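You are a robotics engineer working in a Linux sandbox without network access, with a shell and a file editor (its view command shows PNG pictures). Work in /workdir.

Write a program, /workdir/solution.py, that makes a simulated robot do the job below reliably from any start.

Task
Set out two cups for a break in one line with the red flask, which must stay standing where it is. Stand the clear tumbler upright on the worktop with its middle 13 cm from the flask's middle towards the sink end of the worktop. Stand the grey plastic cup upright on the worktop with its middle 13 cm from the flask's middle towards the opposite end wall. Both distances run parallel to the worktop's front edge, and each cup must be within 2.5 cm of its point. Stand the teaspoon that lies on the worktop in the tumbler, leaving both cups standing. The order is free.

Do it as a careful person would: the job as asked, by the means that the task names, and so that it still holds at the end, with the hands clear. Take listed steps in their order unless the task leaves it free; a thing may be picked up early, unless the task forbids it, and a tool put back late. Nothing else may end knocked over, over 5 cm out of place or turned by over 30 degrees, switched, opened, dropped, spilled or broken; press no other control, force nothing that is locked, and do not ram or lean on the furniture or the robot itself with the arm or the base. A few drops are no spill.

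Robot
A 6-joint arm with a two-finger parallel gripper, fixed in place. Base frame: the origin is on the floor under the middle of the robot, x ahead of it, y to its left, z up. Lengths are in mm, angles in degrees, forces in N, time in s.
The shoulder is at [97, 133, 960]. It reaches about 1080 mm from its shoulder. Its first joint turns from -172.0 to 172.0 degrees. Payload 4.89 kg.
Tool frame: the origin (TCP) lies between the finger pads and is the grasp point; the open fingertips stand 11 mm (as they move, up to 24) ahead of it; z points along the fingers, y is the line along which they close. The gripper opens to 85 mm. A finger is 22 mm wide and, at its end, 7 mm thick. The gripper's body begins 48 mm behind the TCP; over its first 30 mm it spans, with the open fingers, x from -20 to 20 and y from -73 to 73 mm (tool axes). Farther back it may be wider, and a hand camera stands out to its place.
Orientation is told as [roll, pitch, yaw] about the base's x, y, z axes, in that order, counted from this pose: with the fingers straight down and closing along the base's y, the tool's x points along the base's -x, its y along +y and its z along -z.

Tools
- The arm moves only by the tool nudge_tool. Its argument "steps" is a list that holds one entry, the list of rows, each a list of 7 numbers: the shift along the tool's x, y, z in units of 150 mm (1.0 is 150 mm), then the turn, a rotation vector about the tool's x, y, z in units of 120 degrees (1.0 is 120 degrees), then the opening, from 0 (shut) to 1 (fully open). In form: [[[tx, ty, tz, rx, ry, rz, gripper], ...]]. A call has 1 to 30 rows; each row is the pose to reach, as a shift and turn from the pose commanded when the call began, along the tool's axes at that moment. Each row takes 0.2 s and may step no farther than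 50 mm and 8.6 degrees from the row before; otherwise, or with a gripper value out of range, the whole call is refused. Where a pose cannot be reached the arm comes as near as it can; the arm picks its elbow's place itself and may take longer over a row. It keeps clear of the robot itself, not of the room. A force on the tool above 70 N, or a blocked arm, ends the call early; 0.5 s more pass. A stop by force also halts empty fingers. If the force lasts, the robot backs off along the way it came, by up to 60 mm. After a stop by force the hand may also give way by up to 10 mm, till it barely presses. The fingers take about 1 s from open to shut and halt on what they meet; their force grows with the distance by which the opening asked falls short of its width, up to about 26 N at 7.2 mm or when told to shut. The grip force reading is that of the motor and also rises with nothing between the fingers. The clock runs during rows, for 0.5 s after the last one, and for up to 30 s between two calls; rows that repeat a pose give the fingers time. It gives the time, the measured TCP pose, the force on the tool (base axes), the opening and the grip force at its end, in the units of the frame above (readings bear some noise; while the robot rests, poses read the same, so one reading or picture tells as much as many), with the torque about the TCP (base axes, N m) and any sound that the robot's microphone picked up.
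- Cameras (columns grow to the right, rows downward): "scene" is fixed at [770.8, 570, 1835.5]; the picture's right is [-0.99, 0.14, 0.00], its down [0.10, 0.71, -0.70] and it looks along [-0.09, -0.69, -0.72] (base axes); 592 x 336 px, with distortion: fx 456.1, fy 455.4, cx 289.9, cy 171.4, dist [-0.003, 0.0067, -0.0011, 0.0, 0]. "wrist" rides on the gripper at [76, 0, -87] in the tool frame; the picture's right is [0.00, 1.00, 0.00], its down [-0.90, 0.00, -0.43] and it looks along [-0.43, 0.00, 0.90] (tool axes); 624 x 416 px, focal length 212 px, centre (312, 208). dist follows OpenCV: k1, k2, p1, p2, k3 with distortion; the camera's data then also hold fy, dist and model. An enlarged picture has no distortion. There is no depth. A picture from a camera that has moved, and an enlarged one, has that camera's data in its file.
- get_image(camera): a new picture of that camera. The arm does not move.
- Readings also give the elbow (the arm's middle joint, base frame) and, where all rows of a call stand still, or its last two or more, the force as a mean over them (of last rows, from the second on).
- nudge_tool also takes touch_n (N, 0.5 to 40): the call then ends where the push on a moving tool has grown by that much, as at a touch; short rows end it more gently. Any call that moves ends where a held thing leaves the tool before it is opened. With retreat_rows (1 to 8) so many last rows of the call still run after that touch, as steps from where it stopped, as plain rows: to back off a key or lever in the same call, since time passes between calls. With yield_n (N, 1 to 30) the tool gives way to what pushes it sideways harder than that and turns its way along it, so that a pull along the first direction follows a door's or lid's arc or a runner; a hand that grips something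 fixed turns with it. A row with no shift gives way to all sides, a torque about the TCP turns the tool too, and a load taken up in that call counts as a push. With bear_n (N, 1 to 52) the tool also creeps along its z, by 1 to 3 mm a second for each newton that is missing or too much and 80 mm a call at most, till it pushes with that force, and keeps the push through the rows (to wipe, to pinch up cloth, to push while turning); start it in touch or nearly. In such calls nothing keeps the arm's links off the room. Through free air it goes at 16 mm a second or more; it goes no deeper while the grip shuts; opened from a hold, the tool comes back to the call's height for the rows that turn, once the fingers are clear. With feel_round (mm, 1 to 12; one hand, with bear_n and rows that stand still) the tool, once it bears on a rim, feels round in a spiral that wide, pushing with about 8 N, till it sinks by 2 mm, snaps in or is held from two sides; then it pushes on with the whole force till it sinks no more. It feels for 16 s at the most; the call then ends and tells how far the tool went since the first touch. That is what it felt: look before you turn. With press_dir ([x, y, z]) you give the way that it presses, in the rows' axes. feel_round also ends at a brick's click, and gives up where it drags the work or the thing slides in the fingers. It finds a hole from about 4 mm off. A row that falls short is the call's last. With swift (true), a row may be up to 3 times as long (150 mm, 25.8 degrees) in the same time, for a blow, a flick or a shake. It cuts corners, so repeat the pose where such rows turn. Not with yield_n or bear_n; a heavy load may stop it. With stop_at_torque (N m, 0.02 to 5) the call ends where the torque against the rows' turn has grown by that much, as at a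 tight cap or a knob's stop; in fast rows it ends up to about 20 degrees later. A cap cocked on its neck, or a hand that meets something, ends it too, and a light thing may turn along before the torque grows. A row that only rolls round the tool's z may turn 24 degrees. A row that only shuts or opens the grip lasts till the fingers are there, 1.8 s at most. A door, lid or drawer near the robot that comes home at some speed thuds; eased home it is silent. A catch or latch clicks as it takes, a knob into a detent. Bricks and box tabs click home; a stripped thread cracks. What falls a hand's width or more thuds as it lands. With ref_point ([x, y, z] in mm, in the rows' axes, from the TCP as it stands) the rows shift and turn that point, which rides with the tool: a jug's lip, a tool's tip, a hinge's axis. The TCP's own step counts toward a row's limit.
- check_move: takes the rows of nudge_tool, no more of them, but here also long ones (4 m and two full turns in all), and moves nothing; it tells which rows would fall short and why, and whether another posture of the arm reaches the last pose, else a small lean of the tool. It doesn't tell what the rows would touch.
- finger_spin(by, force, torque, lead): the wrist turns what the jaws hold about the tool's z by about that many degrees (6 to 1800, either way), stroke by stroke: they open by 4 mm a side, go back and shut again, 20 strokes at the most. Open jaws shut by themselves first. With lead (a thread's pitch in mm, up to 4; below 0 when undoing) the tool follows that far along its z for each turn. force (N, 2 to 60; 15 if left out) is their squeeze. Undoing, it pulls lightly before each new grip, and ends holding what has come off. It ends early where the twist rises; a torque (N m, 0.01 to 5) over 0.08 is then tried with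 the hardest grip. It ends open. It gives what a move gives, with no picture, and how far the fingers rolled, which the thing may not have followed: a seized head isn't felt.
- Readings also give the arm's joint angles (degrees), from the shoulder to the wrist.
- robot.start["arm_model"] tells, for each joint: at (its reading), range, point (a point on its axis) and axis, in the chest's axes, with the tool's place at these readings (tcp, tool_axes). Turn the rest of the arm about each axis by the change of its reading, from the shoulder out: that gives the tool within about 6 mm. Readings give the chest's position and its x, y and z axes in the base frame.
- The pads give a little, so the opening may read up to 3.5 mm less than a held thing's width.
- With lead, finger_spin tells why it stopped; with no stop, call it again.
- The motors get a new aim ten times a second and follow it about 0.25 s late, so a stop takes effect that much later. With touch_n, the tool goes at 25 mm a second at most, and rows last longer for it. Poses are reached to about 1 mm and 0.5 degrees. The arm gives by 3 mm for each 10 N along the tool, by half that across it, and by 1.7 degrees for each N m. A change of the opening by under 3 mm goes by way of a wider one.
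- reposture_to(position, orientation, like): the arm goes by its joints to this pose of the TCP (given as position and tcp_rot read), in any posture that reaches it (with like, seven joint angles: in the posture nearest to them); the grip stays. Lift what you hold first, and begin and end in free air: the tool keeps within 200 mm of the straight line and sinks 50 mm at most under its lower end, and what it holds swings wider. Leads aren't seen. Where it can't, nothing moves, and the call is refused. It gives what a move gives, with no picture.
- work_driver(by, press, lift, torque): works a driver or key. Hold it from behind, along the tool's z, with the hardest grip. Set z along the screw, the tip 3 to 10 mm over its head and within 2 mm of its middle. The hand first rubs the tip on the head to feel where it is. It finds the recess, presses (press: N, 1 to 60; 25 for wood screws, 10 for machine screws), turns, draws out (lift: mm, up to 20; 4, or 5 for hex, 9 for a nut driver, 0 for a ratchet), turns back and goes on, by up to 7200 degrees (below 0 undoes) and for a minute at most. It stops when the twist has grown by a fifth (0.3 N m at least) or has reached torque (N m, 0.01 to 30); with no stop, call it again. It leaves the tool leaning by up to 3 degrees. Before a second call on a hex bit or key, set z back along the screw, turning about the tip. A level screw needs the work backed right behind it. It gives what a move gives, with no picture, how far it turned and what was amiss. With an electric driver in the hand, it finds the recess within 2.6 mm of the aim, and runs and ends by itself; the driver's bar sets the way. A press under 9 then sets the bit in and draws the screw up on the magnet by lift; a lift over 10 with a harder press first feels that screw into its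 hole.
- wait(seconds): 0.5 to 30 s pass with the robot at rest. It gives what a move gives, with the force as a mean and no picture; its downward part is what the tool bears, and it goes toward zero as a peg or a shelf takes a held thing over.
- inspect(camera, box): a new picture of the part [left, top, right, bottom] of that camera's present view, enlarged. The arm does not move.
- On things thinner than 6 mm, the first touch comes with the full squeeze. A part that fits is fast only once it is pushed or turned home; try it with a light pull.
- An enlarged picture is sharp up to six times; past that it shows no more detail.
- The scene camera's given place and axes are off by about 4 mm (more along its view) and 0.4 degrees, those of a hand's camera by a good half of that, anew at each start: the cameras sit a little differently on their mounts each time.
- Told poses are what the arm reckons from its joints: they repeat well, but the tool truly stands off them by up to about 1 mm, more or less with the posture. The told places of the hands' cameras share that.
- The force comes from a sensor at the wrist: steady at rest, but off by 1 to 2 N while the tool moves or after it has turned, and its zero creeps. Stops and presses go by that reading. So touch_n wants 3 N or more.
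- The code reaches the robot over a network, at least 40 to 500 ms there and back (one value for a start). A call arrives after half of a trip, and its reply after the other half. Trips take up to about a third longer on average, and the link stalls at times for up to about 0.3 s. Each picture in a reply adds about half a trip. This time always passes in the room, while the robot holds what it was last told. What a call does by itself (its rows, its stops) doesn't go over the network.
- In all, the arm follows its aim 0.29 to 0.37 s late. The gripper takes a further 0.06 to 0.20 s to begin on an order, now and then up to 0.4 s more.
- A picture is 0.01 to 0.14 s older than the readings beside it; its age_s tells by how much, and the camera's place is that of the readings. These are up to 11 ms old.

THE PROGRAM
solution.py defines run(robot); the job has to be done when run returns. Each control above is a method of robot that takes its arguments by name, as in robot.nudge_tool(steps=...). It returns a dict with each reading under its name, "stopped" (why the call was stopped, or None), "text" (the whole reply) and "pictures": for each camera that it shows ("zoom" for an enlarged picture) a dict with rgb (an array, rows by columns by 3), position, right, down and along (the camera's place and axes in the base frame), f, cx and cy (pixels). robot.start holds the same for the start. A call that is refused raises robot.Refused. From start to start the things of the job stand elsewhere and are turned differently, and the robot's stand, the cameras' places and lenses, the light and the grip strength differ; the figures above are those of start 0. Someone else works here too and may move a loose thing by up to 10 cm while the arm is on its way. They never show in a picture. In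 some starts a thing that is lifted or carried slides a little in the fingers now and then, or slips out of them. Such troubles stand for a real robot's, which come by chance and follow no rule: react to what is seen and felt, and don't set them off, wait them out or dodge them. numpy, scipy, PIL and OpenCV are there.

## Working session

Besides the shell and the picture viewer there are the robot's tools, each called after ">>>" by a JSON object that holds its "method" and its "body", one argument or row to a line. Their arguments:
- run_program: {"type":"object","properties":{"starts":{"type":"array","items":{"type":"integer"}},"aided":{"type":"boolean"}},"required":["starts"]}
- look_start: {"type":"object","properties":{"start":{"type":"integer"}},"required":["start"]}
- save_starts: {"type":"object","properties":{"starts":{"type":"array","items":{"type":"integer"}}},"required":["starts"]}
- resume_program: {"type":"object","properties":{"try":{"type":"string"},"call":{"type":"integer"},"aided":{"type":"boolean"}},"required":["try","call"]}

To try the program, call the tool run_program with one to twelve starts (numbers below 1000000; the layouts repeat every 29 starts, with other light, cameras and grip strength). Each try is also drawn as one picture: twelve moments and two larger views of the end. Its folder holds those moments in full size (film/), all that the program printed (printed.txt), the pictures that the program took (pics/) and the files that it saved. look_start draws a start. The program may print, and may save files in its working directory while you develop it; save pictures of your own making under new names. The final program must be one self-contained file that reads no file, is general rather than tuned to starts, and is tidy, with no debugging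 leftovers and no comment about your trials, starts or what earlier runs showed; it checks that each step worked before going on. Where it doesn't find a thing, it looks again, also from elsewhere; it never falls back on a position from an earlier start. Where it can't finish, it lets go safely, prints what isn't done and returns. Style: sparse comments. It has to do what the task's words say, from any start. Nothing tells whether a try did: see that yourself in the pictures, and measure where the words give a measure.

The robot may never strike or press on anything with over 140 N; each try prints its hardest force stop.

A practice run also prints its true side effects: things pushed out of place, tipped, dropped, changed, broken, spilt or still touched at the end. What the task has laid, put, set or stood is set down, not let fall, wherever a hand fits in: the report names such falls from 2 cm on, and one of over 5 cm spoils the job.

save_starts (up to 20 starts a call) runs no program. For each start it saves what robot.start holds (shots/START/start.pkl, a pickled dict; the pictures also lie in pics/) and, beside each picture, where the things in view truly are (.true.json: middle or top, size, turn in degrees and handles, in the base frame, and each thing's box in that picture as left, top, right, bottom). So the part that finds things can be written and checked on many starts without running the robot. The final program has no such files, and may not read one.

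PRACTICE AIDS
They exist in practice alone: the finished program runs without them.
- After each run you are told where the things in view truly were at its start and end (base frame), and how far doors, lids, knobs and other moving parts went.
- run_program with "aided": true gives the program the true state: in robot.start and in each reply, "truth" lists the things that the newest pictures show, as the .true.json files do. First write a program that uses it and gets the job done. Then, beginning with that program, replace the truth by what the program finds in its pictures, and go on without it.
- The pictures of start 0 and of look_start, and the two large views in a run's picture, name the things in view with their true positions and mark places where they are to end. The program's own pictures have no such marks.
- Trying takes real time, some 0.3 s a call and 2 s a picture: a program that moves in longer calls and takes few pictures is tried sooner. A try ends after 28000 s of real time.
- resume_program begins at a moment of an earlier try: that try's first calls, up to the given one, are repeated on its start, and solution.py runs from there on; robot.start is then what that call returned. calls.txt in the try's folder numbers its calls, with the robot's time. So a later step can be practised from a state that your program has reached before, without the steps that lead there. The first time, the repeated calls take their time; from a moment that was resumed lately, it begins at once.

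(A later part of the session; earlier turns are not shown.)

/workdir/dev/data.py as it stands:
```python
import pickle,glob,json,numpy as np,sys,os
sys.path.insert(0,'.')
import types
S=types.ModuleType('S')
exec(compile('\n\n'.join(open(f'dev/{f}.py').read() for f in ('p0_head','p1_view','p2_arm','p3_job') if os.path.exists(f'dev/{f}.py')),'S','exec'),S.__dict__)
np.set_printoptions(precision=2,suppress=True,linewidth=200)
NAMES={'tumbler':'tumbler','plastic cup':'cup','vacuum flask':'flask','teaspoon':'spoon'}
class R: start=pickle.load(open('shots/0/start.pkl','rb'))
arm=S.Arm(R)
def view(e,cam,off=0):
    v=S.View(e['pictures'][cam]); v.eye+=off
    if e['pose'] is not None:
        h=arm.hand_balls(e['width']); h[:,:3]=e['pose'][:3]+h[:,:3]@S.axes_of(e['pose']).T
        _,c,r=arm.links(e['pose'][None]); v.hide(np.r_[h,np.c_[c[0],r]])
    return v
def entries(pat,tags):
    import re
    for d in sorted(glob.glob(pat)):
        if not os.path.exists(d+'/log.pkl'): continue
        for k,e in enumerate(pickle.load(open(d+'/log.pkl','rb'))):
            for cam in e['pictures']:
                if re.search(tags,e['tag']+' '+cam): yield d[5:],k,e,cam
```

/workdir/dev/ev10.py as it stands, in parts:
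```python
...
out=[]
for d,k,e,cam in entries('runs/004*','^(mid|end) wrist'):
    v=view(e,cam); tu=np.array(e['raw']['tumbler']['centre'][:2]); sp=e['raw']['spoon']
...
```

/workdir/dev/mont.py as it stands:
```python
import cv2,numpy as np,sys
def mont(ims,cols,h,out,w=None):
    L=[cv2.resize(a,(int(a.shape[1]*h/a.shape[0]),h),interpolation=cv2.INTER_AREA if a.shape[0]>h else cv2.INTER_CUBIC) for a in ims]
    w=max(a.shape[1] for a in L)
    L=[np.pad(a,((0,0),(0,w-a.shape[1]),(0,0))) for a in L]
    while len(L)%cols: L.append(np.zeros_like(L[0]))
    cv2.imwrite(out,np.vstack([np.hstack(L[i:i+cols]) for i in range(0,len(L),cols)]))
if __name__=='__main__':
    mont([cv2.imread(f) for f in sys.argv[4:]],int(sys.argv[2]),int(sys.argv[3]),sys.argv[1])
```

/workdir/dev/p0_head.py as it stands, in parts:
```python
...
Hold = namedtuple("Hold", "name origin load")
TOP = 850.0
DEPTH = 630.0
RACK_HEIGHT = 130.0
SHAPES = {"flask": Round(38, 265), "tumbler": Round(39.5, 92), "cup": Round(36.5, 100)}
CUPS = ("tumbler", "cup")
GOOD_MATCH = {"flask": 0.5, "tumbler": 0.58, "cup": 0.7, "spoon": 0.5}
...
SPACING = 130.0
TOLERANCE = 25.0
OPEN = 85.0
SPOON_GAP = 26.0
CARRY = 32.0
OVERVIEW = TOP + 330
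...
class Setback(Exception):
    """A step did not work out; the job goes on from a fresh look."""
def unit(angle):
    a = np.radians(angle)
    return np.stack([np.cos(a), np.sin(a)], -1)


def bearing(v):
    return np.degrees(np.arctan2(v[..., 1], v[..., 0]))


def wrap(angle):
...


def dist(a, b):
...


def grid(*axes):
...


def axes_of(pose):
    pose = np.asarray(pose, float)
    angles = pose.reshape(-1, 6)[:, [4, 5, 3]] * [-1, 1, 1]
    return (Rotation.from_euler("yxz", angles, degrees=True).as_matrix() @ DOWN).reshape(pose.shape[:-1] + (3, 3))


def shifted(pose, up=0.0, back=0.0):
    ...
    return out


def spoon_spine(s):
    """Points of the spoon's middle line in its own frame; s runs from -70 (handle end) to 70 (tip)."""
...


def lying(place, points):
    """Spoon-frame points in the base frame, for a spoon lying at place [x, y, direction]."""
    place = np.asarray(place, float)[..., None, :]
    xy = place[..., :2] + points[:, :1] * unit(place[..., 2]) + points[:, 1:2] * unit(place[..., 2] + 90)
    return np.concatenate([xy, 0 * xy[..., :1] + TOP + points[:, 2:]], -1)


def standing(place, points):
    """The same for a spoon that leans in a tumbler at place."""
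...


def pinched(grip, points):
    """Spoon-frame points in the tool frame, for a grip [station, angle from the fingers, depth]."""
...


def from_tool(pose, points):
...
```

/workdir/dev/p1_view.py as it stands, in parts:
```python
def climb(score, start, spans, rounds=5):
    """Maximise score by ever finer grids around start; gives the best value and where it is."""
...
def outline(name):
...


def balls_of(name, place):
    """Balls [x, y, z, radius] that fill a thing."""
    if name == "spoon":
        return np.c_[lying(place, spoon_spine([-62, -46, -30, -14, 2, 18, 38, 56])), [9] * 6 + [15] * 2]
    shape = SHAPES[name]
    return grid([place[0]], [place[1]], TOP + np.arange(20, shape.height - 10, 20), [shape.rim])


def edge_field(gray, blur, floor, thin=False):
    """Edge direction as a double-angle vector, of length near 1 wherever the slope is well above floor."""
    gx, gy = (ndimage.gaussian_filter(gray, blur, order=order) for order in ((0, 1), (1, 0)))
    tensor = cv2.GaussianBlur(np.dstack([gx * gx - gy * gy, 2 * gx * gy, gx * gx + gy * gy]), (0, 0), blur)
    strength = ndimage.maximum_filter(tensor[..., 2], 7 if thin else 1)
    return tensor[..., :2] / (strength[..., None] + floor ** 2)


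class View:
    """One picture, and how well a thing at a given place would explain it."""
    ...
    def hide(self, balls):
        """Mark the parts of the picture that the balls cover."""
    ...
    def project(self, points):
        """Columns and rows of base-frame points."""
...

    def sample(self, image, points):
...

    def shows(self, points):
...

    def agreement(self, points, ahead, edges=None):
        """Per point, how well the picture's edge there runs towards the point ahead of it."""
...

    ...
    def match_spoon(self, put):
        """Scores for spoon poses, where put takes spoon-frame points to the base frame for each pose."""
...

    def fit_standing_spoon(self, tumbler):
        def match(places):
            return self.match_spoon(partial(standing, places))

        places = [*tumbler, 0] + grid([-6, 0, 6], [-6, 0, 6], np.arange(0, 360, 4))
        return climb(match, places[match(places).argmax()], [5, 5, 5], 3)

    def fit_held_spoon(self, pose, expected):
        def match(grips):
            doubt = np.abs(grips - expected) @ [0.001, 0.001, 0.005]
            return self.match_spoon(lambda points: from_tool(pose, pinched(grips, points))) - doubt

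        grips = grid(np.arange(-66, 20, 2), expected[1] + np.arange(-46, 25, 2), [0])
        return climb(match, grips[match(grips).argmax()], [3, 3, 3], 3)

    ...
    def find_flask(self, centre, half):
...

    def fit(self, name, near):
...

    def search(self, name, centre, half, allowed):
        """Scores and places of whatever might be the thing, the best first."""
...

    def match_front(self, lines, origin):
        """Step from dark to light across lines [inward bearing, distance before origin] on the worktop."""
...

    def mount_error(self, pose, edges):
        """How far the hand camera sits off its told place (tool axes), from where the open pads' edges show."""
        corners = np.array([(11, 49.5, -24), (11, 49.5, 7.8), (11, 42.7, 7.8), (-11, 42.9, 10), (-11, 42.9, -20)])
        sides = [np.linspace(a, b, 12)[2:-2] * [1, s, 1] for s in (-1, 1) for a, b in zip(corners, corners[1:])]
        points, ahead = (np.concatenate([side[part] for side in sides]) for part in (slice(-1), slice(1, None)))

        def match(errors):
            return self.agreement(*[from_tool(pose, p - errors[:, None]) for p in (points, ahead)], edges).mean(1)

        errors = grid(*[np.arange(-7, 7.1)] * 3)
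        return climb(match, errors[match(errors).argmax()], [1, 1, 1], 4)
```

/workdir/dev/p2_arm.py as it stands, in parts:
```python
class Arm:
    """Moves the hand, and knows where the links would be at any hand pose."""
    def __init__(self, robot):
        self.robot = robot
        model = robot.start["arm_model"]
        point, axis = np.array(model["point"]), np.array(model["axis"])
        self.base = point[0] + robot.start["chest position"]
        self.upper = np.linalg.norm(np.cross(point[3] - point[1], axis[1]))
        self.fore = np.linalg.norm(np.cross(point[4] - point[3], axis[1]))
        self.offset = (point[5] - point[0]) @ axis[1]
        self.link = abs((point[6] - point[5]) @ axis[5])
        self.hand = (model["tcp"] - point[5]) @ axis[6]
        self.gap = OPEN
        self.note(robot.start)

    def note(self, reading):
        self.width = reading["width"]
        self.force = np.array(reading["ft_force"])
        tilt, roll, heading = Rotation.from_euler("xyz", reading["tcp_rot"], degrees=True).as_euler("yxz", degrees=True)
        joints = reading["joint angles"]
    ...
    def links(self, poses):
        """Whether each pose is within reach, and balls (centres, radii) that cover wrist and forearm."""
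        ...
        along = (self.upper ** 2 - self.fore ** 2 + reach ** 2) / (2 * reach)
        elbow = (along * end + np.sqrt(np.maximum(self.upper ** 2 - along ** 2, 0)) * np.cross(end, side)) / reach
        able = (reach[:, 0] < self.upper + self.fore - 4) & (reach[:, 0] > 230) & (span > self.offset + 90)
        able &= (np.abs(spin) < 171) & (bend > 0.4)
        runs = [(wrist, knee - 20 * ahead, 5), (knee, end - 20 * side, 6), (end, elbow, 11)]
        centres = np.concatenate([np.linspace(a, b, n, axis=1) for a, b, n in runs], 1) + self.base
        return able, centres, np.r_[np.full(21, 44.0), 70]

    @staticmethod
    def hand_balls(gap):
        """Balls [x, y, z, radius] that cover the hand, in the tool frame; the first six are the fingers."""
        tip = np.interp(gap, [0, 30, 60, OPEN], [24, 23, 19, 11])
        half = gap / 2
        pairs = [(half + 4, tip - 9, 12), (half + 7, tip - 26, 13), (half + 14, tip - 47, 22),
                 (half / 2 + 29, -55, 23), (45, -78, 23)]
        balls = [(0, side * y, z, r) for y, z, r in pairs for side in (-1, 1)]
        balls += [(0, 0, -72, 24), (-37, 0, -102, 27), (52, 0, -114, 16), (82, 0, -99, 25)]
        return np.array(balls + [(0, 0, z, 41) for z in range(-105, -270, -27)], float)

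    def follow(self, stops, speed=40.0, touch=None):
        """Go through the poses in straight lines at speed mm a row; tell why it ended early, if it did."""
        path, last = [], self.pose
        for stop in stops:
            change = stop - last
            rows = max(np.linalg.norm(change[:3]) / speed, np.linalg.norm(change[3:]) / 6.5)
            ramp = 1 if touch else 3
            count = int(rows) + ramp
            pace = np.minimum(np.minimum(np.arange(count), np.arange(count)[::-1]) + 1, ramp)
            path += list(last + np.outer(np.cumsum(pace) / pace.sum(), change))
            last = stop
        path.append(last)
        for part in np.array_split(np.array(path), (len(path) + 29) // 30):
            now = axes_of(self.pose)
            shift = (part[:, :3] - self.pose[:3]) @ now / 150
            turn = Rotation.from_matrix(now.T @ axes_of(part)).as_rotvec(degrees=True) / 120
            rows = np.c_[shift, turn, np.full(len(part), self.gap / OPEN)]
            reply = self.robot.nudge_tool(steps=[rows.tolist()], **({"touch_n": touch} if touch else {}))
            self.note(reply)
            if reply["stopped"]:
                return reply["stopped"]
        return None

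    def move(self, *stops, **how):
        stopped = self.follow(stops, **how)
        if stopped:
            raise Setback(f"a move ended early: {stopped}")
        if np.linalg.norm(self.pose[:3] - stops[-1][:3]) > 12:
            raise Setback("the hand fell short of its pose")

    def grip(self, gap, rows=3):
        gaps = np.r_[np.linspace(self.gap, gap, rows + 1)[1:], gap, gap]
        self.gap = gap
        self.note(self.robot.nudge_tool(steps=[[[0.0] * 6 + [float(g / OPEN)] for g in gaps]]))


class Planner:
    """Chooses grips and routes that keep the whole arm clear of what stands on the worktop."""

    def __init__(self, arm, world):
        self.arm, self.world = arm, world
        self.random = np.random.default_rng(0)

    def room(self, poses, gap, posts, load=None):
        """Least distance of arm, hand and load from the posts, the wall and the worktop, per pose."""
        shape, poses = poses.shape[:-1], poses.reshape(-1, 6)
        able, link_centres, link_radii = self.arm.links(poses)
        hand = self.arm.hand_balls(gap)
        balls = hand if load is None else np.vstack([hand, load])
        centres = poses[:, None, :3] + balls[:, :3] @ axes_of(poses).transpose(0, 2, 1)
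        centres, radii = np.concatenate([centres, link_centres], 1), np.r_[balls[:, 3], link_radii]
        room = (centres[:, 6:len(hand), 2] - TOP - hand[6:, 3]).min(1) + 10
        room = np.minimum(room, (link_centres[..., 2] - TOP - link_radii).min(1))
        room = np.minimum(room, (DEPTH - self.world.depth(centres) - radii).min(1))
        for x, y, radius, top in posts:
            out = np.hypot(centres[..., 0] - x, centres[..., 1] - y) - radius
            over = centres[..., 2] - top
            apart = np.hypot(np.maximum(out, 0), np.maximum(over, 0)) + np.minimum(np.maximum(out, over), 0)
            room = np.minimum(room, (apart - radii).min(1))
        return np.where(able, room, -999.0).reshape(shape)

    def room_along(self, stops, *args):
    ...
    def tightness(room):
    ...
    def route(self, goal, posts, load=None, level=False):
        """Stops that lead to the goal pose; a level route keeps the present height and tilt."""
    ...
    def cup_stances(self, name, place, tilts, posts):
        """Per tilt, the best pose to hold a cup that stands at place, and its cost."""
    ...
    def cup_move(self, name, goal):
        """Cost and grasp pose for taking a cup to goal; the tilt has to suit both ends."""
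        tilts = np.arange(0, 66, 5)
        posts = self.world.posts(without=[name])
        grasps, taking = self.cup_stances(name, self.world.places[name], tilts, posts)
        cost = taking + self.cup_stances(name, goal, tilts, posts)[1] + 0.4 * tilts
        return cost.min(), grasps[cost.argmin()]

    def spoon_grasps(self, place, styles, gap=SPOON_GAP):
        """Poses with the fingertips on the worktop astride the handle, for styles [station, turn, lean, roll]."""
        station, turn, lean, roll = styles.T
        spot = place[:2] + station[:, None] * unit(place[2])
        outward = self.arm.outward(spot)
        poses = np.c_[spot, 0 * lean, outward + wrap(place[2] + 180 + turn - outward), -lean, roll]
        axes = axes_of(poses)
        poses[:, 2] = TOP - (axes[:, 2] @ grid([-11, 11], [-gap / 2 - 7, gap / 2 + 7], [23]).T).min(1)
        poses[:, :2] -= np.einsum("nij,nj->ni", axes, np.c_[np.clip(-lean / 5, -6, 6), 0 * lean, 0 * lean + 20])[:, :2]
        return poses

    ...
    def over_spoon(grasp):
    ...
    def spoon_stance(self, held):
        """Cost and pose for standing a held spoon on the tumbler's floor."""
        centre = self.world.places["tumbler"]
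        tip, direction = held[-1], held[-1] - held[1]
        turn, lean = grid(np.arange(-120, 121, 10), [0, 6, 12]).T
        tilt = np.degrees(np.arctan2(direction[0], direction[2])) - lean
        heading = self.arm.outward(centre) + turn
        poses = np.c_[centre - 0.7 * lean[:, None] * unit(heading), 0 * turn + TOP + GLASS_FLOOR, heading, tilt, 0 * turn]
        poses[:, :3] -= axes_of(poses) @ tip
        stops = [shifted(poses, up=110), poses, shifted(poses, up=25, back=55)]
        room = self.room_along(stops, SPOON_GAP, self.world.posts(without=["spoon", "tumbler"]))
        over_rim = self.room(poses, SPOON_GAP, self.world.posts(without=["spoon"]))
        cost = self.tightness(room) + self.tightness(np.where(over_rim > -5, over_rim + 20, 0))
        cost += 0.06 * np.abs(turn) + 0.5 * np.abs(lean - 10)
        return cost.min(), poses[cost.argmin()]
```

View /workdir/dev/a.png

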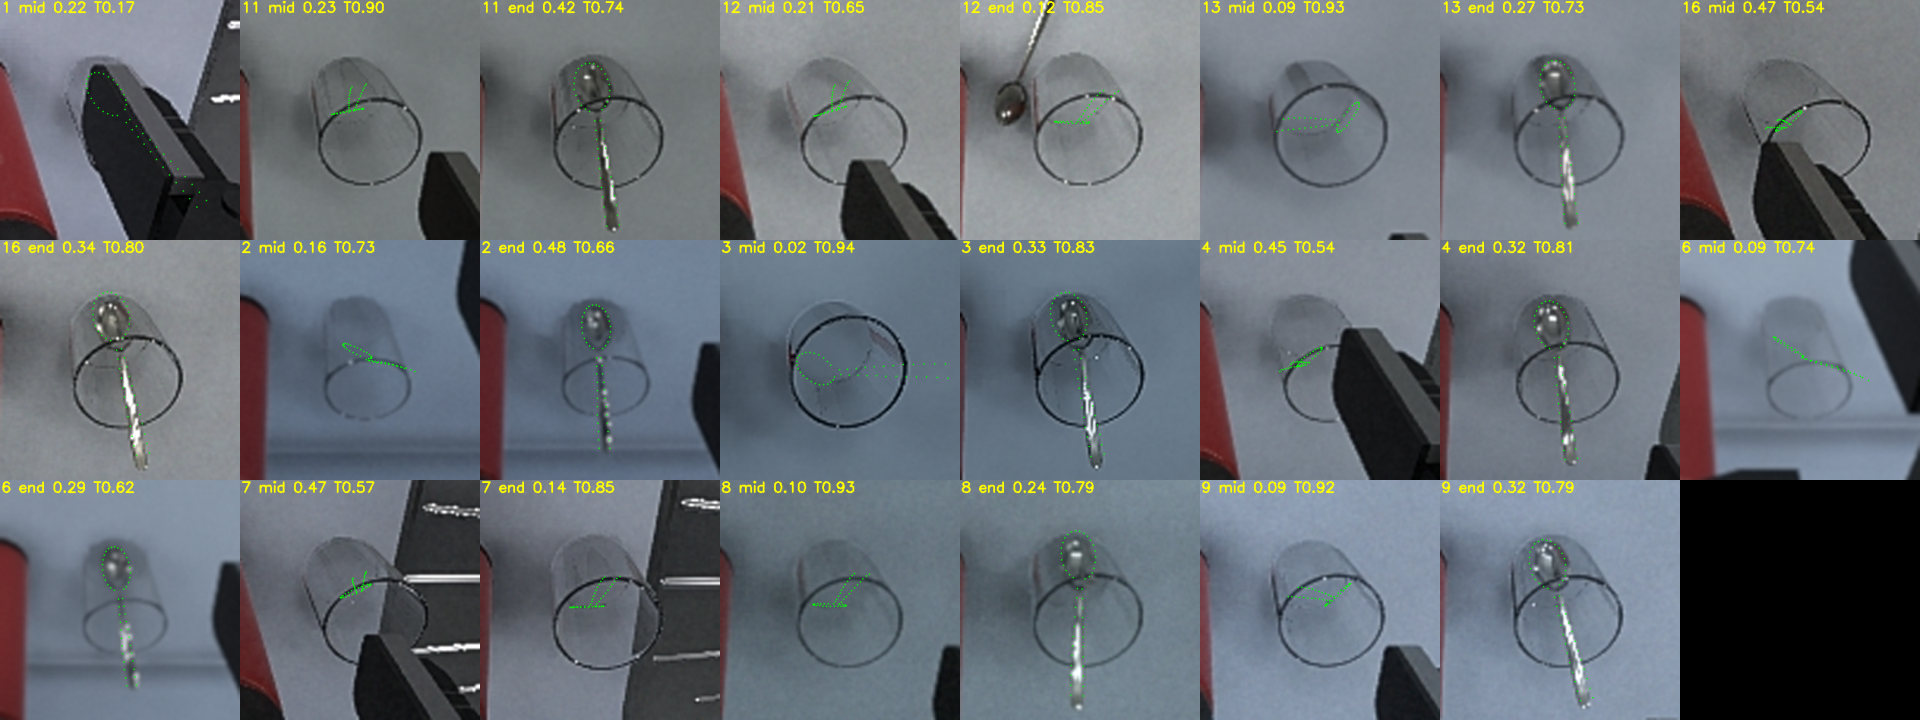

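```bash
cd /workdir; export OMP_NUM_THREADS=1 OPENBLAS_NUM_THREADS=1
cat > dev/ed.py <<'E'
def sub(f,a,b):
    f={0:'dev/p0_head.py',1:'dev/p1_view.py',2:'dev/p2_arm.py',3:'dev/p3_job.py'}.get(f,f)
    s=open(f).read(); assert s.count(a)==1,(f,a,s.count(a)); open(f,'w').write(s.replace(a,b))
def span(f,a,z,b):
    f={0:'dev/p0_head.py',1:'dev/p1_view.py',2:'dev/p2_arm.py',3:'dev/p3_job.py'}.get(f,f)
    s=open(f).read(); assert s.count(a)==1,(f,a,s.count(a)); i=s.index(a); j=s.index(z,i) if z else len(s); open(f,'w').write(s[:i]+b+s[j:])
E
PYTHONPATH=dev python - <<'E'
from ed import *
sub(0,'DEPTH = 630.0\nRACK_HEIGHT = 130.0\n','DEPTH = 650.0\nRACK = np.array([420.0, 320.0, 130.0])\n')
span(1,'    def fit_standing_spoon','    def fit_held_spoon','''    def fit_standing_spoon(self, tumbler):
        def match(places):
            handle = standing(places, spoon_spine(np.arange(-66, 15, 8)))
            run, ray = (v / np.linalg.norm(v, axis=1)[:, None] for v in (handle[:, 0] - handle[:, -1], handle[:, 5] - self.eye))
            side_on = 1 - np.sum(run * ray, 1) ** 2
            straight = self.agreement(handle[:, 1:], handle[:, :-1]).mean(1)
            return np.sqrt(self.match_spoon(partial(standing, places))) * straight * side_on * self.shows(handle)

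        places = [*tumbler, 0] + grid([-6, 0, 6], [-6, 0, 6], np.arange(0, 360, 4))
        return climb(match, places[match(places).argmax()], [5, 5, 5], 3)

''')
sub(1,'''    def mount_error(self''','''    def match_rack(self, corners, frame):
        """How much more the area of a rack with this near front corner is filled with edges than not."""
        xy = corners[:, None] + grid(np.arange(-190, 0, 16), np.arange(8, RACK[1], 16)) @ frame
        points = np.dstack([xy, 0 * xy[..., 0] + TOP + 10])
        busy = cv2.blur(np.linalg.norm(edge_field(self.gray, 0.8, 0.025), axis=2), (3, 3))
        return self.sample((np.minimum(busy, 0.4) - 0.2) * self.clear, points).mean(1) * 5

    def mount_error(self''')
sub(2,'''        self.gap = OPEN
        self.note(robot.start)

    def note(self, reading):
        self.width = reading["width"]
        self.force = np.array(reading["ft_force"])
''','''        self.gap, self.strongest = OPEN, 0.0
        self.note(robot.start)

    def note(self, reading):
        self.width, self.squeeze = reading["width"], reading["gripper_force"]
        self.strongest = max(self.strongest, self.squeeze)
        self.moment = np.array(reading["moment"])
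''')
sub(2,'''    def follow(self, stops''','''    def balls(self):
        hand = self.hand_balls(self.width)
        _, centres, radii = self.links(self.pose[None])
        return np.r_[np.c_[from_tool(self.pose, hand[:, :3]), hand[:, 3]], np.c_[centres[0], radii]]

    def holds(self):
        return self.width > self.gap + 1.5

    def follow(self, stops''')
span(2,'        path.append(last)\n','class Planner','''        path, held = np.array(path + [last]), self.holds()
        while len(path):
            part, now = path[:30], axes_of(self.pose)
            shift = (part[:, :3] - self.pose[:3]) @ now / 150
            turn = Rotation.from_matrix(now.T @ axes_of(part)).as_rotvec(degrees=True) / 120
            rows = np.c_[shift, turn, np.full(len(part), self.gap / OPEN)]
            reply = self.robot.nudge_tool(steps=[rows.tolist()], **({"touch_n": touch} if touch else {}))
            self.note(reply)
            stopped = reply["stopped"]
            if held and not self.holds():
                raise Setback("the held thing slipped out of the fingers")
            if stopped and "left the tool" not in stopped:
                return stopped
            reached = np.linalg.norm(part - self.pose, axis=1).argmin() if stopped else len(part)
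            path = path[max(reached, 1):]
        return None

    def move(self, *stops, **how):
        stopped = self.follow(stops, **how)
        if stopped:
            raise Setback(f"a move ended early: {stopped}")
        if np.linalg.norm(self.pose[:3] - stops[-1][:3]) > 12:
            raise Setback("the hand fell short of its pose")

    def grip(self, gap):
        if gap != self.gap:
            self.gap = gap
            self.note(self.robot.nudge_tool(steps=[[[0.0] * 6 + [float(gap / OPEN)]] * 3]))

    def seize(self, gap):
        """Shut the fingers on a thing, and once more if they stall short of their full force."""
        self.grip(gap)
        for _ in range(2):
            if self.holds() and self.squeeze < 0.7 * self.strongest:
                self.grip(min(self.width + 12, OPEN))
                self.grip(gap)


''')
sub(2,'''        room = np.minimum(room, (DEPTH - self.world.depth(centres) - radii).min(1))
        for x, y, radius, top in posts:
            out = np.hypot(centres[..., 0] - x, centres[..., 1] - y) - radius
            over = centres[..., 2] - top
            apart = np.hypot(np.maximum(out, 0), np.maximum(over, 0)) + np.minimum(np.maximum(out, over), 0)
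            room = np.minimum(room, (apart - radii).min(1))
''','''        room = np.minimum(room, (DEPTH - self.world.depth(centres) - radii).min(1))
        for x, y, radius, top in posts:
            apart = outside(np.hypot(centres[..., 0] - x, centres[..., 1] - y) - radius, centres[..., 2] - top)
            room = np.minimum(room, (apart - radii).min(1))
        # The rack is only roughly known, so it makes a pose costly but never rules it out.
        from_rack = (self.world.from_rack(centres) - radii).min(1)
        room = np.minimum(room, np.maximum(from_rack, 6 + from_rack / 100))
''')
sub(2,'from the posts, the wall and the worktop, per pose','from the posts, wall, rack and worktop, per pose')
sub(0,'def axes_of(pose):','''def outside(a, b):
    """Signed distance from a corner, given the signed distances from its two faces."""
    return np.hypot(np.maximum(a, 0), np.maximum(b, 0)) + np.minimum(np.maximum(a, b), 0)


def axes_of(pose):''')
sub(2,'''    @staticmethod
    def over_cup(grasp):''','''    def viewpoint(self, spot):
        """A pose above the flask's height from which the spot shows beside the fingers."""
        tilt, turn, aside, ahead = grid([0, 10, 20, 30], [0, -25, 25], [0, -90, 90, -200, 200], [0, -70, 70, -150, 150, 250]).T
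        heading = bearing(self.world.frame[1]) + turn
        poses = np.c_[0 * tilt, 0 * tilt, 0 * tilt + OVERVIEW, heading, tilt, 0 * tilt]
        eye = poses[:, :3] + axes_of(poses) @ [76, 0, -87]
        aim = eye[:, :2] + ((eye[:, 2] - TOP) * np.tan(np.radians(tilt + 10)))[:, None] * unit(heading)
        poses[:, :2] = spot[:2] - aim + np.c_[aside, ahead] @ self.world.frame
        cost = 4 * self.tightness(self.room_along([poses, shifted(poses, up=15)], OPEN, self.world.posts()))
        return poses[np.argmin(cost + 3 * np.abs(tilt - 18) + 2 * np.abs(turn) + np.hypot(aside, ahead))]

    @staticmethod
    def over_cup(grasp):''')
span(2,'    def spoon_grasps','    def spoon_grasps','''    def parking(self, name):
        """A free place for a cup that is in the way, if there is one."""
        spots = self.world.spots()
        posts = np.r_[self.world.posts(), self.world.posts(finished=True)]
        room = (dist(spots[:, None], posts) - posts[:, 2]).min(1)
        spots = spots[np.argsort(0.1 * dist(spots, self.world.places[name]) - np.minimum(room, 150))[:8]]
        return next((spot for spot in spots if np.isfinite(self.cup_move(name, spot)[0])), None)

''')
span(2,'''    @staticmethod
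    def in_hand''','''        centre = self.world.places["tumbler"]''','''    @staticmethod
    def grip_of(style):
        return np.array([style[0], 90 - style[2], 0])

    def spoon_costs(self, place, styles, posts):
        poses = self.spoon_grasps(place, styles)
        room = self.room_along([poses, self.over_spoon(poses)], SPOON_GAP, posts)
        bite = spoon_spine(styles[:, 0])[:, 2] - 16 * np.sin(np.radians(np.abs(styles[:, 3])))
        return self.tightness(np.where(bite > 2.4, room, 0))

    def spoon_pick(self, place, posts):
        """Cost and style of the best grip by which a lying spoon can be stood in the tumbler."""
        styles = grid([-36, -28, -20], [0, -5, 5, -11, 11], [5, 12, 20, 28, 36, 45], [0, -6, 6, -11, 11, -16, 16])
        cost = self.spoon_costs(place, styles, posts) + np.abs(styles - [-36, 0, 28, 0]) @ [0.6, 0.8, 0.5, 1.2]
        best = np.argsort(cost)[:12]
        standing_it = np.array([self.spoon_stance(self.grip_of(styles[i]))[0] for i in best])
        choice = np.argmin(cost[best] + np.minimum(standing_it, 999))
        return cost[best[choice]], styles[best[choice]]

    def spoon_shift(self):
        """Cost, style and new place for laying the spoon down where there is room to take it properly."""
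        place, posts = self.world.places["spoon"], self.world.posts(without=["spoon"])
        styles = grid([-44, -30, -15, 0], [0, -15, 15, 165, 180, 195], np.arange(-45, 46, 15), np.arange(-32, 33, 8))
        cost = self.spoon_costs(place, styles, posts) + np.abs(styles) @ [0.2, 0, 0.2, 1] + 40 * np.abs(unit(styles[:, 1])[:, 1])
        style = styles[cost.argmin()]
        posts = np.r_[posts, self.world.posts(without=["spoon"], finished=True)]
        places = np.array([[*spot, angle] for spot in self.world.spots() for angle in range(0, 360, 30)])
        spines = lying(places, spoon_spine([-70, -35, 0, 70]))
        room = (dist(spines[:, :, None], posts) - posts[:, 2]).min((1, 2))
        room = np.minimum(room, np.minimum(2 * self.world.depth(spines), self.world.from_rack(spines)).min(1))
        effort = 0.05 * dist(places, place) + 0.05 * np.abs(wrap(places[:, 2] - place[2])) - np.minimum(room, 100)
        best = np.argsort(effort)[:40]
        laying = [self.spoon_costs(places[i], np.array([style, [-36, 0, 28, 0]]), posts).sum() for i in best]
        choice = np.argmin(laying + effort[best])
        return cost.min() + laying[choice], style, places[best[choice]]

    def spoon_stance(self, grip):
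        """Cost and pose for standing a held spoon on the tumbler's floor."""
''')
sub(2,'''        tip, direction = held[-1], held[-1] - held[1]
''','''        handle, tip = pinched(grip, spoon_spine([-35, 70]))
        direction = tip - handle
''')
E
cat > dev/p3_job.py <<'E'
class World:
    """What the cameras have shown of the worktop and the things on it."""

    def __init__(self, robot, arm):
        self.robot, self.arm = robot, arm
        self.places, self.rack, self.spoon_leans = {}, None, None
        self.frame, self.origin = unit([90, 0]), arm.pose[:2] + [400, 0]
        self.calibrate = partial(View(robot.start["pictures"]["wrist"]).mount_error, arm.pose)
        self.pad_edges, self.mount_error = [], np.zeros(3)

    def look(self, camera="wrist", reply=None):
        view = View((reply or self.robot.get_image(camera=camera))["pictures"][camera])
        if camera == "wrist":
            if self.arm.width > OPEN - 1 and len(self.pad_edges) < 8:
                self.pad_edges.append(edge_field(view.gray, 0.7, 0.05, thin=True))
                self.mount_error = self.calibrate(np.mean(self.pad_edges, 0))[1]
            view.eye += axes_of(self.arm.pose) @ self.mount_error
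        view.hide(self.arm.balls())
        return view

    def find_front(self, views):
        """Set the frame on the front edge: towards the sink (left, facing the worktop) and towards the wall."""
        flask = self.places["flask"]

        def match(lines):
            return sum(view.match_front(lines, flask) for view in views)

        lines = grid(bearing(flask - self.arm.base[:2]) + np.arange(-60, 60), np.arange(60, DEPTH, 7))
        score, (inward, distance) = climb(match, lines[match(lines).argmax()], [1, 7], 3)
        self.frame, self.origin = unit([inward + 90, inward]), flask - distance * unit(inward)
        return score > 0.9

    def depth(self, points):
        return (points[..., :2] - self.origin) @ self.frame[1]

    def find_rack(self, views):
        corners = self.origin + grid(np.arange(-750, -SPACING - 50, 10), np.arange(20, 260, 15)) @ self.frame
        scores = sum(view.match_rack(corners, self.frame) for view in views)
        if scores.max() > 0.25:
            self.rack = corners[scores.argmax()] + RACK[:2] * [-0.5, 0.5] @ self.frame

    def from_rack(self, points):
        if self.rack is None:
            return np.full(points.shape[:-1], 999.0)
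        beside = np.abs((points[..., :2] - self.rack) @ self.frame.T) - RACK[:2] / 2
        return outside(outside(beside[..., 0], beside[..., 1]), points[..., 2] - TOP - RACK[2])

    def on_worktop(self, points):
        return (np.abs(self.depth(points) - DEPTH / 2) < DEPTH / 2) & (dist(points, self.arm.base) < 1200)

    def goal(self, name):
        return self.places["flask"] + (SPACING if name == "tumbler" else -SPACING) * self.frame[0]

    def posts(self, without=(), finished=False):
        """Upright cylinders [x, y, radius, top] round the things, as they stand now or with the cups set out."""
        posts = []
        for name, place in self.places.items():
            if name == "spoon" and name not in without:
                posts += [[*point[:2], radius, TOP + 14] for point, radius in zip(lying(place, SPOON_BALLS[:, :3]), SPOON_BALLS[:, 3])]
            elif name not in without:
                posts.append([*(self.goal(name) if finished and name in CUPS else place), SHAPES[name].rim, TOP + SHAPES[name].height])
        if self.spoon_leans is not None and "spoon" not in without:
            handle = standing([*self.places["tumbler"], self.spoon_leans], spoon_spine([-65, -40]))
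            posts += [[x, y, 10, z + 6] for x, y, z in handle]
        return np.reshape(posts, (-1, 4))

    def spots(self):
        """Points on the stretch of worktop that the things and their goals span."""
        known = [place[:2] for place in self.places.values()] + [self.goal(name) for name in CUPS]
        along = (known - self.origin) @ self.frame[0]
        return self.origin + grid(np.arange(along.min() + 30, along.max() - 30, 30), np.arange(65, 480, 30)) @ self.frame

    def weigh(self, sightings, views, leniency=0.0):
        """Take each thing to be where the views agree best; gives the names of those not found."""
        missing = []
        for name, per_view in sightings.items():
            good = GOOD_MATCH[name]

            def evidence(sighting):
                scores = [max([s for s, p in seen if dist(p, sighting[1]) < 20], default=0) for seen in per_view]
                return np.mean(sorted(scores + [good - 0.15])[-2:]), sighting[0]

            best = max(sum(per_view, []), key=evidence, default=None)
            if best and evidence(best)[0] > good - leniency:
                self.places[name] = best[1]
            else:
                missing.append(name)
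        if "spoon" not in missing:
            self.spoon_leans = None
        elif "tumbler" not in missing:
            score, place = max((view.fit_standing_spoon(self.places["tumbler"]) for view in views), key=lambda fit: fit[0])
            if score > 0.3 - leniency:
                self.spoon_leans = place[2]
                self.places.pop("spoon", None)
                missing.remove("spoon")
        return missing

    def glance(self, target):
        """Measure the target from close by, and notice if anything in view has been moved."""
        view = self.look()
        for name, place in self.places.items():
            score, fitted = view.fit(name, place)
            if score < GOOD_MATCH[name] + 0.15:
                other, elsewhere = (view.search(name, place, 140, self.on_worktop) or [(0, None)])[0]
                if other > max(score, GOOD_MATCH[name]) + (0 if name == target else 0.15):
                    self.places[name] = elsewhere
                    continue
            if name == target:
                if score < GOOD_MATCH[name] - 0.05:
                    raise Setback(f"the {name} is not where it was seen")
                self.places[name] = fitted


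class Job:
    """Looks, takes the next step that the worktop's state calls for, and looks again."""

    def __init__(self, robot):
        self.robot = robot
        self.arm = Arm(robot)
        self.world = World(robot, self.arm)
        self.plan = Planner(self.arm, self.world)
        self.hold = None

    def go(self, pose):
        self.arm.move(*self.plan.route(pose, self.world.posts()))

    def get_bearings(self):
        """Find the flask and the worktop's front edge, looking round from above if need be."""
        arm, world = self.arm, self.world
        views = [world.look(camera, self.robot.start) for camera in ("scene", "wrist")]
        ahead = bearing(arm.pose[:2] - arm.base[:2])
        for turn in (0, -35, -70, 0, 35, 70, None):
            score, flask = max((view.find_flask(arm.base, 1200) for view in views), key=lambda fit: fit[0])
            if score > 0.4:
                world.places["flask"] = flask
                if world.find_front(views) or turn is None:
                    return views
                ahead = bearing(flask - arm.base[:2])
            if turn is not None:
                spot = arm.base[:2] + 560 * unit(ahead + turn)
                lookout = np.array([*spot, OVERVIEW, ahead + turn, 15, 0])
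                if not world.places:
                    arm.move(shifted(arm.pose, up=OVERVIEW - arm.pose[2]), speed=5, touch=5)
                self.go(lookout)
                views += [world.look("scene"), world.look()]
        raise Setback("the flask is nowhere to be seen")

    def survey(self):
        """Look from above, and from more and more places until everything is found."""
        world, views = self.world, []
        sightings = {name: [] for name in GOOD_MATCH}
        known = np.array([place[:2] for place in world.places.values()])
        spots = [(known.min(0) + known.max(0)) / 2]
        spots += list(world.origin + np.array([(-170, 190), (170, 190), (0, 420), (-380, 150), (380, 150), (300, 420), (-300, 420)]) @ world.frame)
        last_seen = dict(world.places)
        self.arm.grip(OPEN)
        while spots:
            self.go(self.plan.viewpoint(spots.pop(0)))
            views.append(world.look())
            for name, per_view in sightings.items():
                per_view.append(views[-1].search(name, world.origin + 250 * world.frame[1], 680, world.on_worktop))
            missing = world.weigh(sightings, views)
            if not missing:
                break
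            spots[:0] = next(([last_seen.pop(name)] for name in missing if name in last_seen), [])
        else:
            for name in world.weigh(sightings, views, leniency=0.07):
                world.places.pop(name, None)
                if name in ("spoon", "tumbler"):
                    world.spoon_leans = None
        world.find_rack(views)
        return views

    def approach(self, name, choose, over):
        """Close in on a thing until it shows where it was expected; gives the grasp pose and the plan's rest."""
        for rise in (60, 0, 0, 0, 0):
            before = self.world.places[name]
            cost, grasp, *rest = choose()
            if np.isinf(cost):
                raise Setback(f"there is no room to take the {name}")
            hover = shifted(over(grasp), up=rise)
            if self.plan.room(hover, self.arm.gap, self.world.posts(without=[name])) < 5 and rise:
                continue
            self.go(hover)
            self.world.glance(name)
            change = self.world.places[name] - before
            turn = wrap(change[2:]).sum()
            if not rise and np.linalg.norm(change[:2]) < 5 and abs(turn) < 4:
                reach = grasp[:2] - before[:2]
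                grasp[:2] = before[:2] + change[:2] + np.linalg.norm(reach) * unit(bearing(reach) + turn)
                grasp[3] += turn
                return grasp, *rest
        raise Setback(f"the {name} does not stay in one place")

    def carry(self, pose):
        name, _, load = self.hold
        posts = self.world.posts(without=[name] + ["spoon"] * (name == "tumbler" and "spoon" not in self.world.places))
        try:
            stops = self.plan.route(pose, posts, load, level=name in CUPS)
        except Setback:
            stops = self.plan.route(pose, posts, load)
        self.arm.move(*stops, speed=25)

    def release(self):
        name, self.hold = self.hold.name, None
        self.arm.grip(OPEN if name in CUPS else SPOON_GAP)
        self.arm.move((self.plan.over_cup if name in CUPS else self.plan.over_spoon)(self.arm.pose), speed=12)

    def set_down(self, pose):
        self.carry(shifted(pose, up=CARRY) if self.hold.name in CUPS else self.plan.over_spoon(pose))
        if not self.arm.follow([shifted(pose, up=12)], speed=4, touch=4):
            self.arm.follow([shifted(pose, up=-14)], speed=1.6, touch=4)
        if self.arm.pose[2] > pose[2] + 12:
            self.arm.follow([shifted(pose, up=-14)], speed=1.6, touch=4)
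        if self.arm.pose[2] > pose[2] + 26:
            raise Setback(f"something is under the {self.hold.name}")
        self.release()

    def move_cup(self, name, goal):
        arm, world, plan = self.arm, self.world, self.plan
        grasp, = self.approach(name, partial(plan.cup_move, name, goal), plan.over_cup)
        for _ in range(3):
            arm.move(plan.over_cup(grasp), speed=12)
            free = arm.moment
            if not arm.follow([grasp], speed=4, touch=5):
                break
            # A fingertip has met the rim; the torque tells which one.
            across, along, _ = axes_of(grasp).T
            grasp[:2] -= 2.5 * np.sign((arm.moment - free) @ across) * along[:2]
        else:
            raise Setback(f"the fingers do not pass the {name}")
        expected = world.places[name]
        world.glance(name)
        if dist(world.places[name], expected) > 9:
            raise Setback(f"the {name} has been moved")
        arm.seize(2 * SHAPES[name].rim - 14)
        if abs(arm.width - 2 * SHAPES[name].rim) > 5:
            arm.grip(OPEN)
            raise Setback(f"the fingers did not close on the {name}")
        self.hold = Hold(name, grasp, np.c_[grid([0], [0], [0, -35, -65]) @ axes_of(grasp), [42] * 3])
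        arm.move(shifted(grasp, up=CARRY), speed=12)
        self.set_down(plan.cup_stances(name, goal, [grasp[4]], world.posts(without=[name]))[0][0])
        world.places[name] = goal
        world.glance(name)

    def take_spoon(self, choose):
        """Pick the spoon up in the style that choose gives; passes on the style and the rest of that choice."""
        arm, world, plan = self.arm, self.world, self.plan

        def with_pose():
            cost, style, *rest = choose()
            return cost, plan.spoon_grasps(world.places["spoon"], style[None])[0], style, *rest

        arm.grip(SPOON_GAP)
        grasp, style, *rest = self.approach("spoon", with_pose, plan.over_spoon)
        place = world.places["spoon"]
        arm.move(shifted(grasp, up=8), speed=5, touch=6)
        if not arm.follow([shifted(grasp, up=-8)], speed=1.2, touch=4):
            raise Setback("the fingertips did not find the worktop")
        narrow, wide = (plan.spoon_grasps(place, style[None], gap)[0, 2] for gap in (16, SPOON_GAP))
        grasp[2] = arm.pose[2] + 1.2 + narrow - wide
        arm.move(grasp)
        arm.seize(0)
        if not arm.holds() or arm.width > 14:
            arm.grip(SPOON_GAP)
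            raise Setback("the fingers did not close on the spoon's handle")
        load = (lying(place, SPOON_BALLS[:, :3]) - grasp[:3]) @ axes_of(grasp)
        self.hold = Hold("spoon", grasp, np.c_[load * [1, 0, 1], SPOON_BALLS[:, 3]])
        arm.move(plan.over_spoon(grasp), speed=12)
        return style, *rest

    def shift_spoon(self):
        style, place = self.take_spoon(self.plan.spoon_shift)
        self.set_down(self.plan.spoon_grasps(place, style[None])[0])
        self.world.places["spoon"] = place

    def see_grip(self, grip):
        """How the spoon sits in the fingers now, and the view that shows it."""
        view = self.world.look()
        score, seen = view.fit_held_spoon(self.arm.pose, grip)
        grip = seen if score > 0.33 else grip
        self.hold.load[:, :3] = pinched(grip, SPOON_BALLS[:, :3])
        return grip, view

    def stand_spoon(self):
        arm, world, plan = self.arm, self.world, self.plan
        style, = self.take_spoon(lambda: plan.spoon_pick(world.places["spoon"], world.posts(without=["spoon"])))
        grip, _ = self.see_grip(plan.grip_of(style))
        for _ in range(4):
            cost, pose = plan.spoon_stance(grip)
            if np.isinf(cost):
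                raise Setback("the spoon cannot be stood from this grip")
            self.carry(shifted(pose, up=110))
            bowl = self.hold.load[-1].copy()
            grip, view = self.see_grip(grip)
            rim = lying([*world.places["tumbler"], 0], outline("tumbler")[0])
            if view.fit("tumbler", world.places["tumbler"])[0] < view.shows(rim) - 0.6:
                raise Setback("the tumbler is not under the spoon")
            if np.linalg.norm(self.hold.load[-1] - bowl) > 13:
                continue
            if not arm.follow([shifted(pose, up=14)], speed=5, touch=3.5):
                arm.follow([shifted(pose, up=-8)], speed=1.2, touch=3)
            if arm.pose[2] < pose[2] + 30:
                break
            arm.move(shifted(pose, up=110), speed=12)
            grip, _ = self.see_grip(grip)
        else:
            raise Setback("the spoon does not go into the tumbler")
        self.hold = None
        arm.grip(SPOON_GAP)
        del world.places["spoon"]
        world.spoon_leans = pose[3] + 180
        arm.move(shifted(arm.pose, up=25, back=55), speed=12)

    def recover(self):
        """Put back whatever is still held, and lift the hand clear."""
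        arm = self.arm
        if self.hold and arm.holds():
            try:
                self.set_down(self.hold.origin)
            except (Setback, self.robot.Refused):
                if self.hold and arm.holds():
                    arm.follow([shifted(arm.pose, up=TOP - arm.pose[2])], speed=2.5, touch=4)
                    self.release()
        if self.hold and self.hold.name in CUPS:
            self.world.places[self.hold.name] = arm.pose[:2]
            arm.grip(OPEN)
        self.hold = None
        ways = np.array([shifted(arm.pose, up=45 - back, back=back) for back in (0, 15, 30, 45)])
        arm.follow([ways[self.plan.room(ways, arm.gap, self.world.posts()).argmax()]], speed=5, touch=8)

    def astray(self, limit):
        places = self.world.places
        return [name for name in CUPS if name in places and dist(places[name], self.world.goal(name)) > limit]

    def next_step(self):
        world, plan = self.world, self.plan
        astray, spoon = self.astray(0.6 * TOLERANCE), world.places.get("spoon")
        if spoon is not None:
            later = plan.spoon_pick(spoon, world.posts(without=["spoon"], finished=True))[0]
            spine = lying(spoon, SPOON_BALLS[:, :3])
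            if any(dist(spine, world.goal(name)).min() < SHAPES[name].rim + 22 for name in astray):
                later = np.inf
            if later > 40 and plan.spoon_shift()[0] + 25 < later:
                return self.shift_spoon
        costs = {name: plan.cup_move(name, world.goal(name))[0] for name in astray}
        if np.isfinite(min(costs.values(), default=np.inf)):
            name = min(costs, key=costs.get)
            return partial(self.move_cup, name, world.goal(name))
        if spoon is not None and "tumbler" in world.places and not astray and np.isfinite(later):
            return self.stand_spoon
        troubles = [world.goal(name) for name in astray] + [spoon] * (spoon is not None and np.isinf(later))
        nearness = {name: min([dist(world.places[name], t) for t in troubles], default=999) for name in self.astray(-1)}
        for name in sorted(nearness, key=nearness.get):
            spot = plan.parking(name) if nearness[name] < 200 else None
            if spot is not None:
                return partial(self.move_cup, name, spot)
        return None

    def undone(self):
        if "flask" not in self.world.places:
            return ["the flask was not found, so nothing could be set out beside it"]
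        left = [f"the {name} was not found standing" for name in CUPS if name not in self.world.places]
        left += [f"the {name} is not at its point" for name in self.astray(TOLERANCE)]
        return left + ["the teaspoon was not seen standing in the tumbler"] * (self.world.spoon_leans is None)

    def work(self):
        for steps_left in range(16, -1, -1):
            try:
                if "flask" in self.world.places:
                    self.survey()
                else:
                    views = self.get_bearings() + self.survey()
                    self.world.find_front(views)
                step = self.next_step() if steps_left else None
                if step is None:
                    return
                step()
            except (Setback, self.robot.Refused) as trouble:
                print(f"Setback: {trouble}")
                self.recover()


def run(robot):
    job = Job(robot)
    try:
        job.work()
    except (Setback, robot.Refused) as trouble:
        print(f"Stopping: {trouble}")
    undone = job.undone()
    print("Not done: " + "; ".join(undone) if undone else "Both cups are set out and the teaspoon stands in the tumbler.")
E
PYTHONPATH=dev python - <<'E'
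from ed import *
span(1,'def balls_of','def edge_field','')
sub(0,'def lying(place, points):','''SPOON_BALLS = np.c_[spoon_spine([-62, -40, -18, 5, 35, 56]), [9, 9, 9, 9, 15, 15]]


def lying(place, points):''')
sub(2,'''        cost = taking + self.cup_stances(name, goal, tilts, posts)[1] + 0.4 * tilts
''','''        cost = taking + self.cup_stances(name, goal, tilts, posts)[1] + 0.4 * tilts
        if (dist(posts, goal) - posts[:, 2])[posts[:, 3] < TOP + 105].min(initial=99) < SHAPES[name].rim + 6:
            cost += np.inf
''')
E
cat > dev/ev11.py <<'E'
from data import *
import cv2
from mont import mont
out=[];st=[]
F=S.unit([45,-45])
for d,k,e,cam in entries('runs/004*','^(survey|mid|end) wrist'):
    v=view(e,cam); fl=np.array(e['raw']['flask']['centre'][:2]); sp=e['raw']['spoon']
    st.append((sp['tilt']>45,v.fit_standing_spoon(v.fit('tumbler',np.array(e['raw']['tumbler']['centre'][:2]))[1])[0]))
    if e['tag']=='mid': continue
    L=S.grid([-45],np.arange(60,620,3))
    if e['tag']=='survey': o=fl-L[v.match_front(L,fl).argmax(),1]*F[1]
    C=o+S.grid(np.arange(-750,-180,10),np.arange(20,260,15))@F; m=v.match_rack(C,F); c=C[m.argmax()]
    im=e['pictures'][cam]['rgb'][...,::-1].copy()
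    for z in(850,980): cv2.polylines(im,[np.int32(np.transpose(v.project(np.c_[c+np.array([(-300,0),(0,0),(0,320),(-300,320)])@F,[z]*4])))],0,(0,255,0))
    cv2.putText(im,f"{d[9:]} {e['tag']} {m.max():.2f} {(F@(c-o)).round()}",(2,30),0,.9,(0,255,255),2); out.append(im)
mont(out,6,213,'dev/a.png'); st=np.array(st); print(np.sort(st[st[:,0]==1,1]),np.sort(st[st[:,0]==0,1]))
E
python dev/ev11.py
```

```text
[0.21 0.21 0.25 0.31 0.36 0.4  0.41 0.48 0.54] [0.   0.   0.01 0.01 0.01 0.01 0.02 0.02 0.02 0.02 0.03 0.04 0.04 0.05 0.07 0.07 0.07 0.08 0.08 0.09 0.09 0.11 0.14 0.18 0.2  0.23]
```

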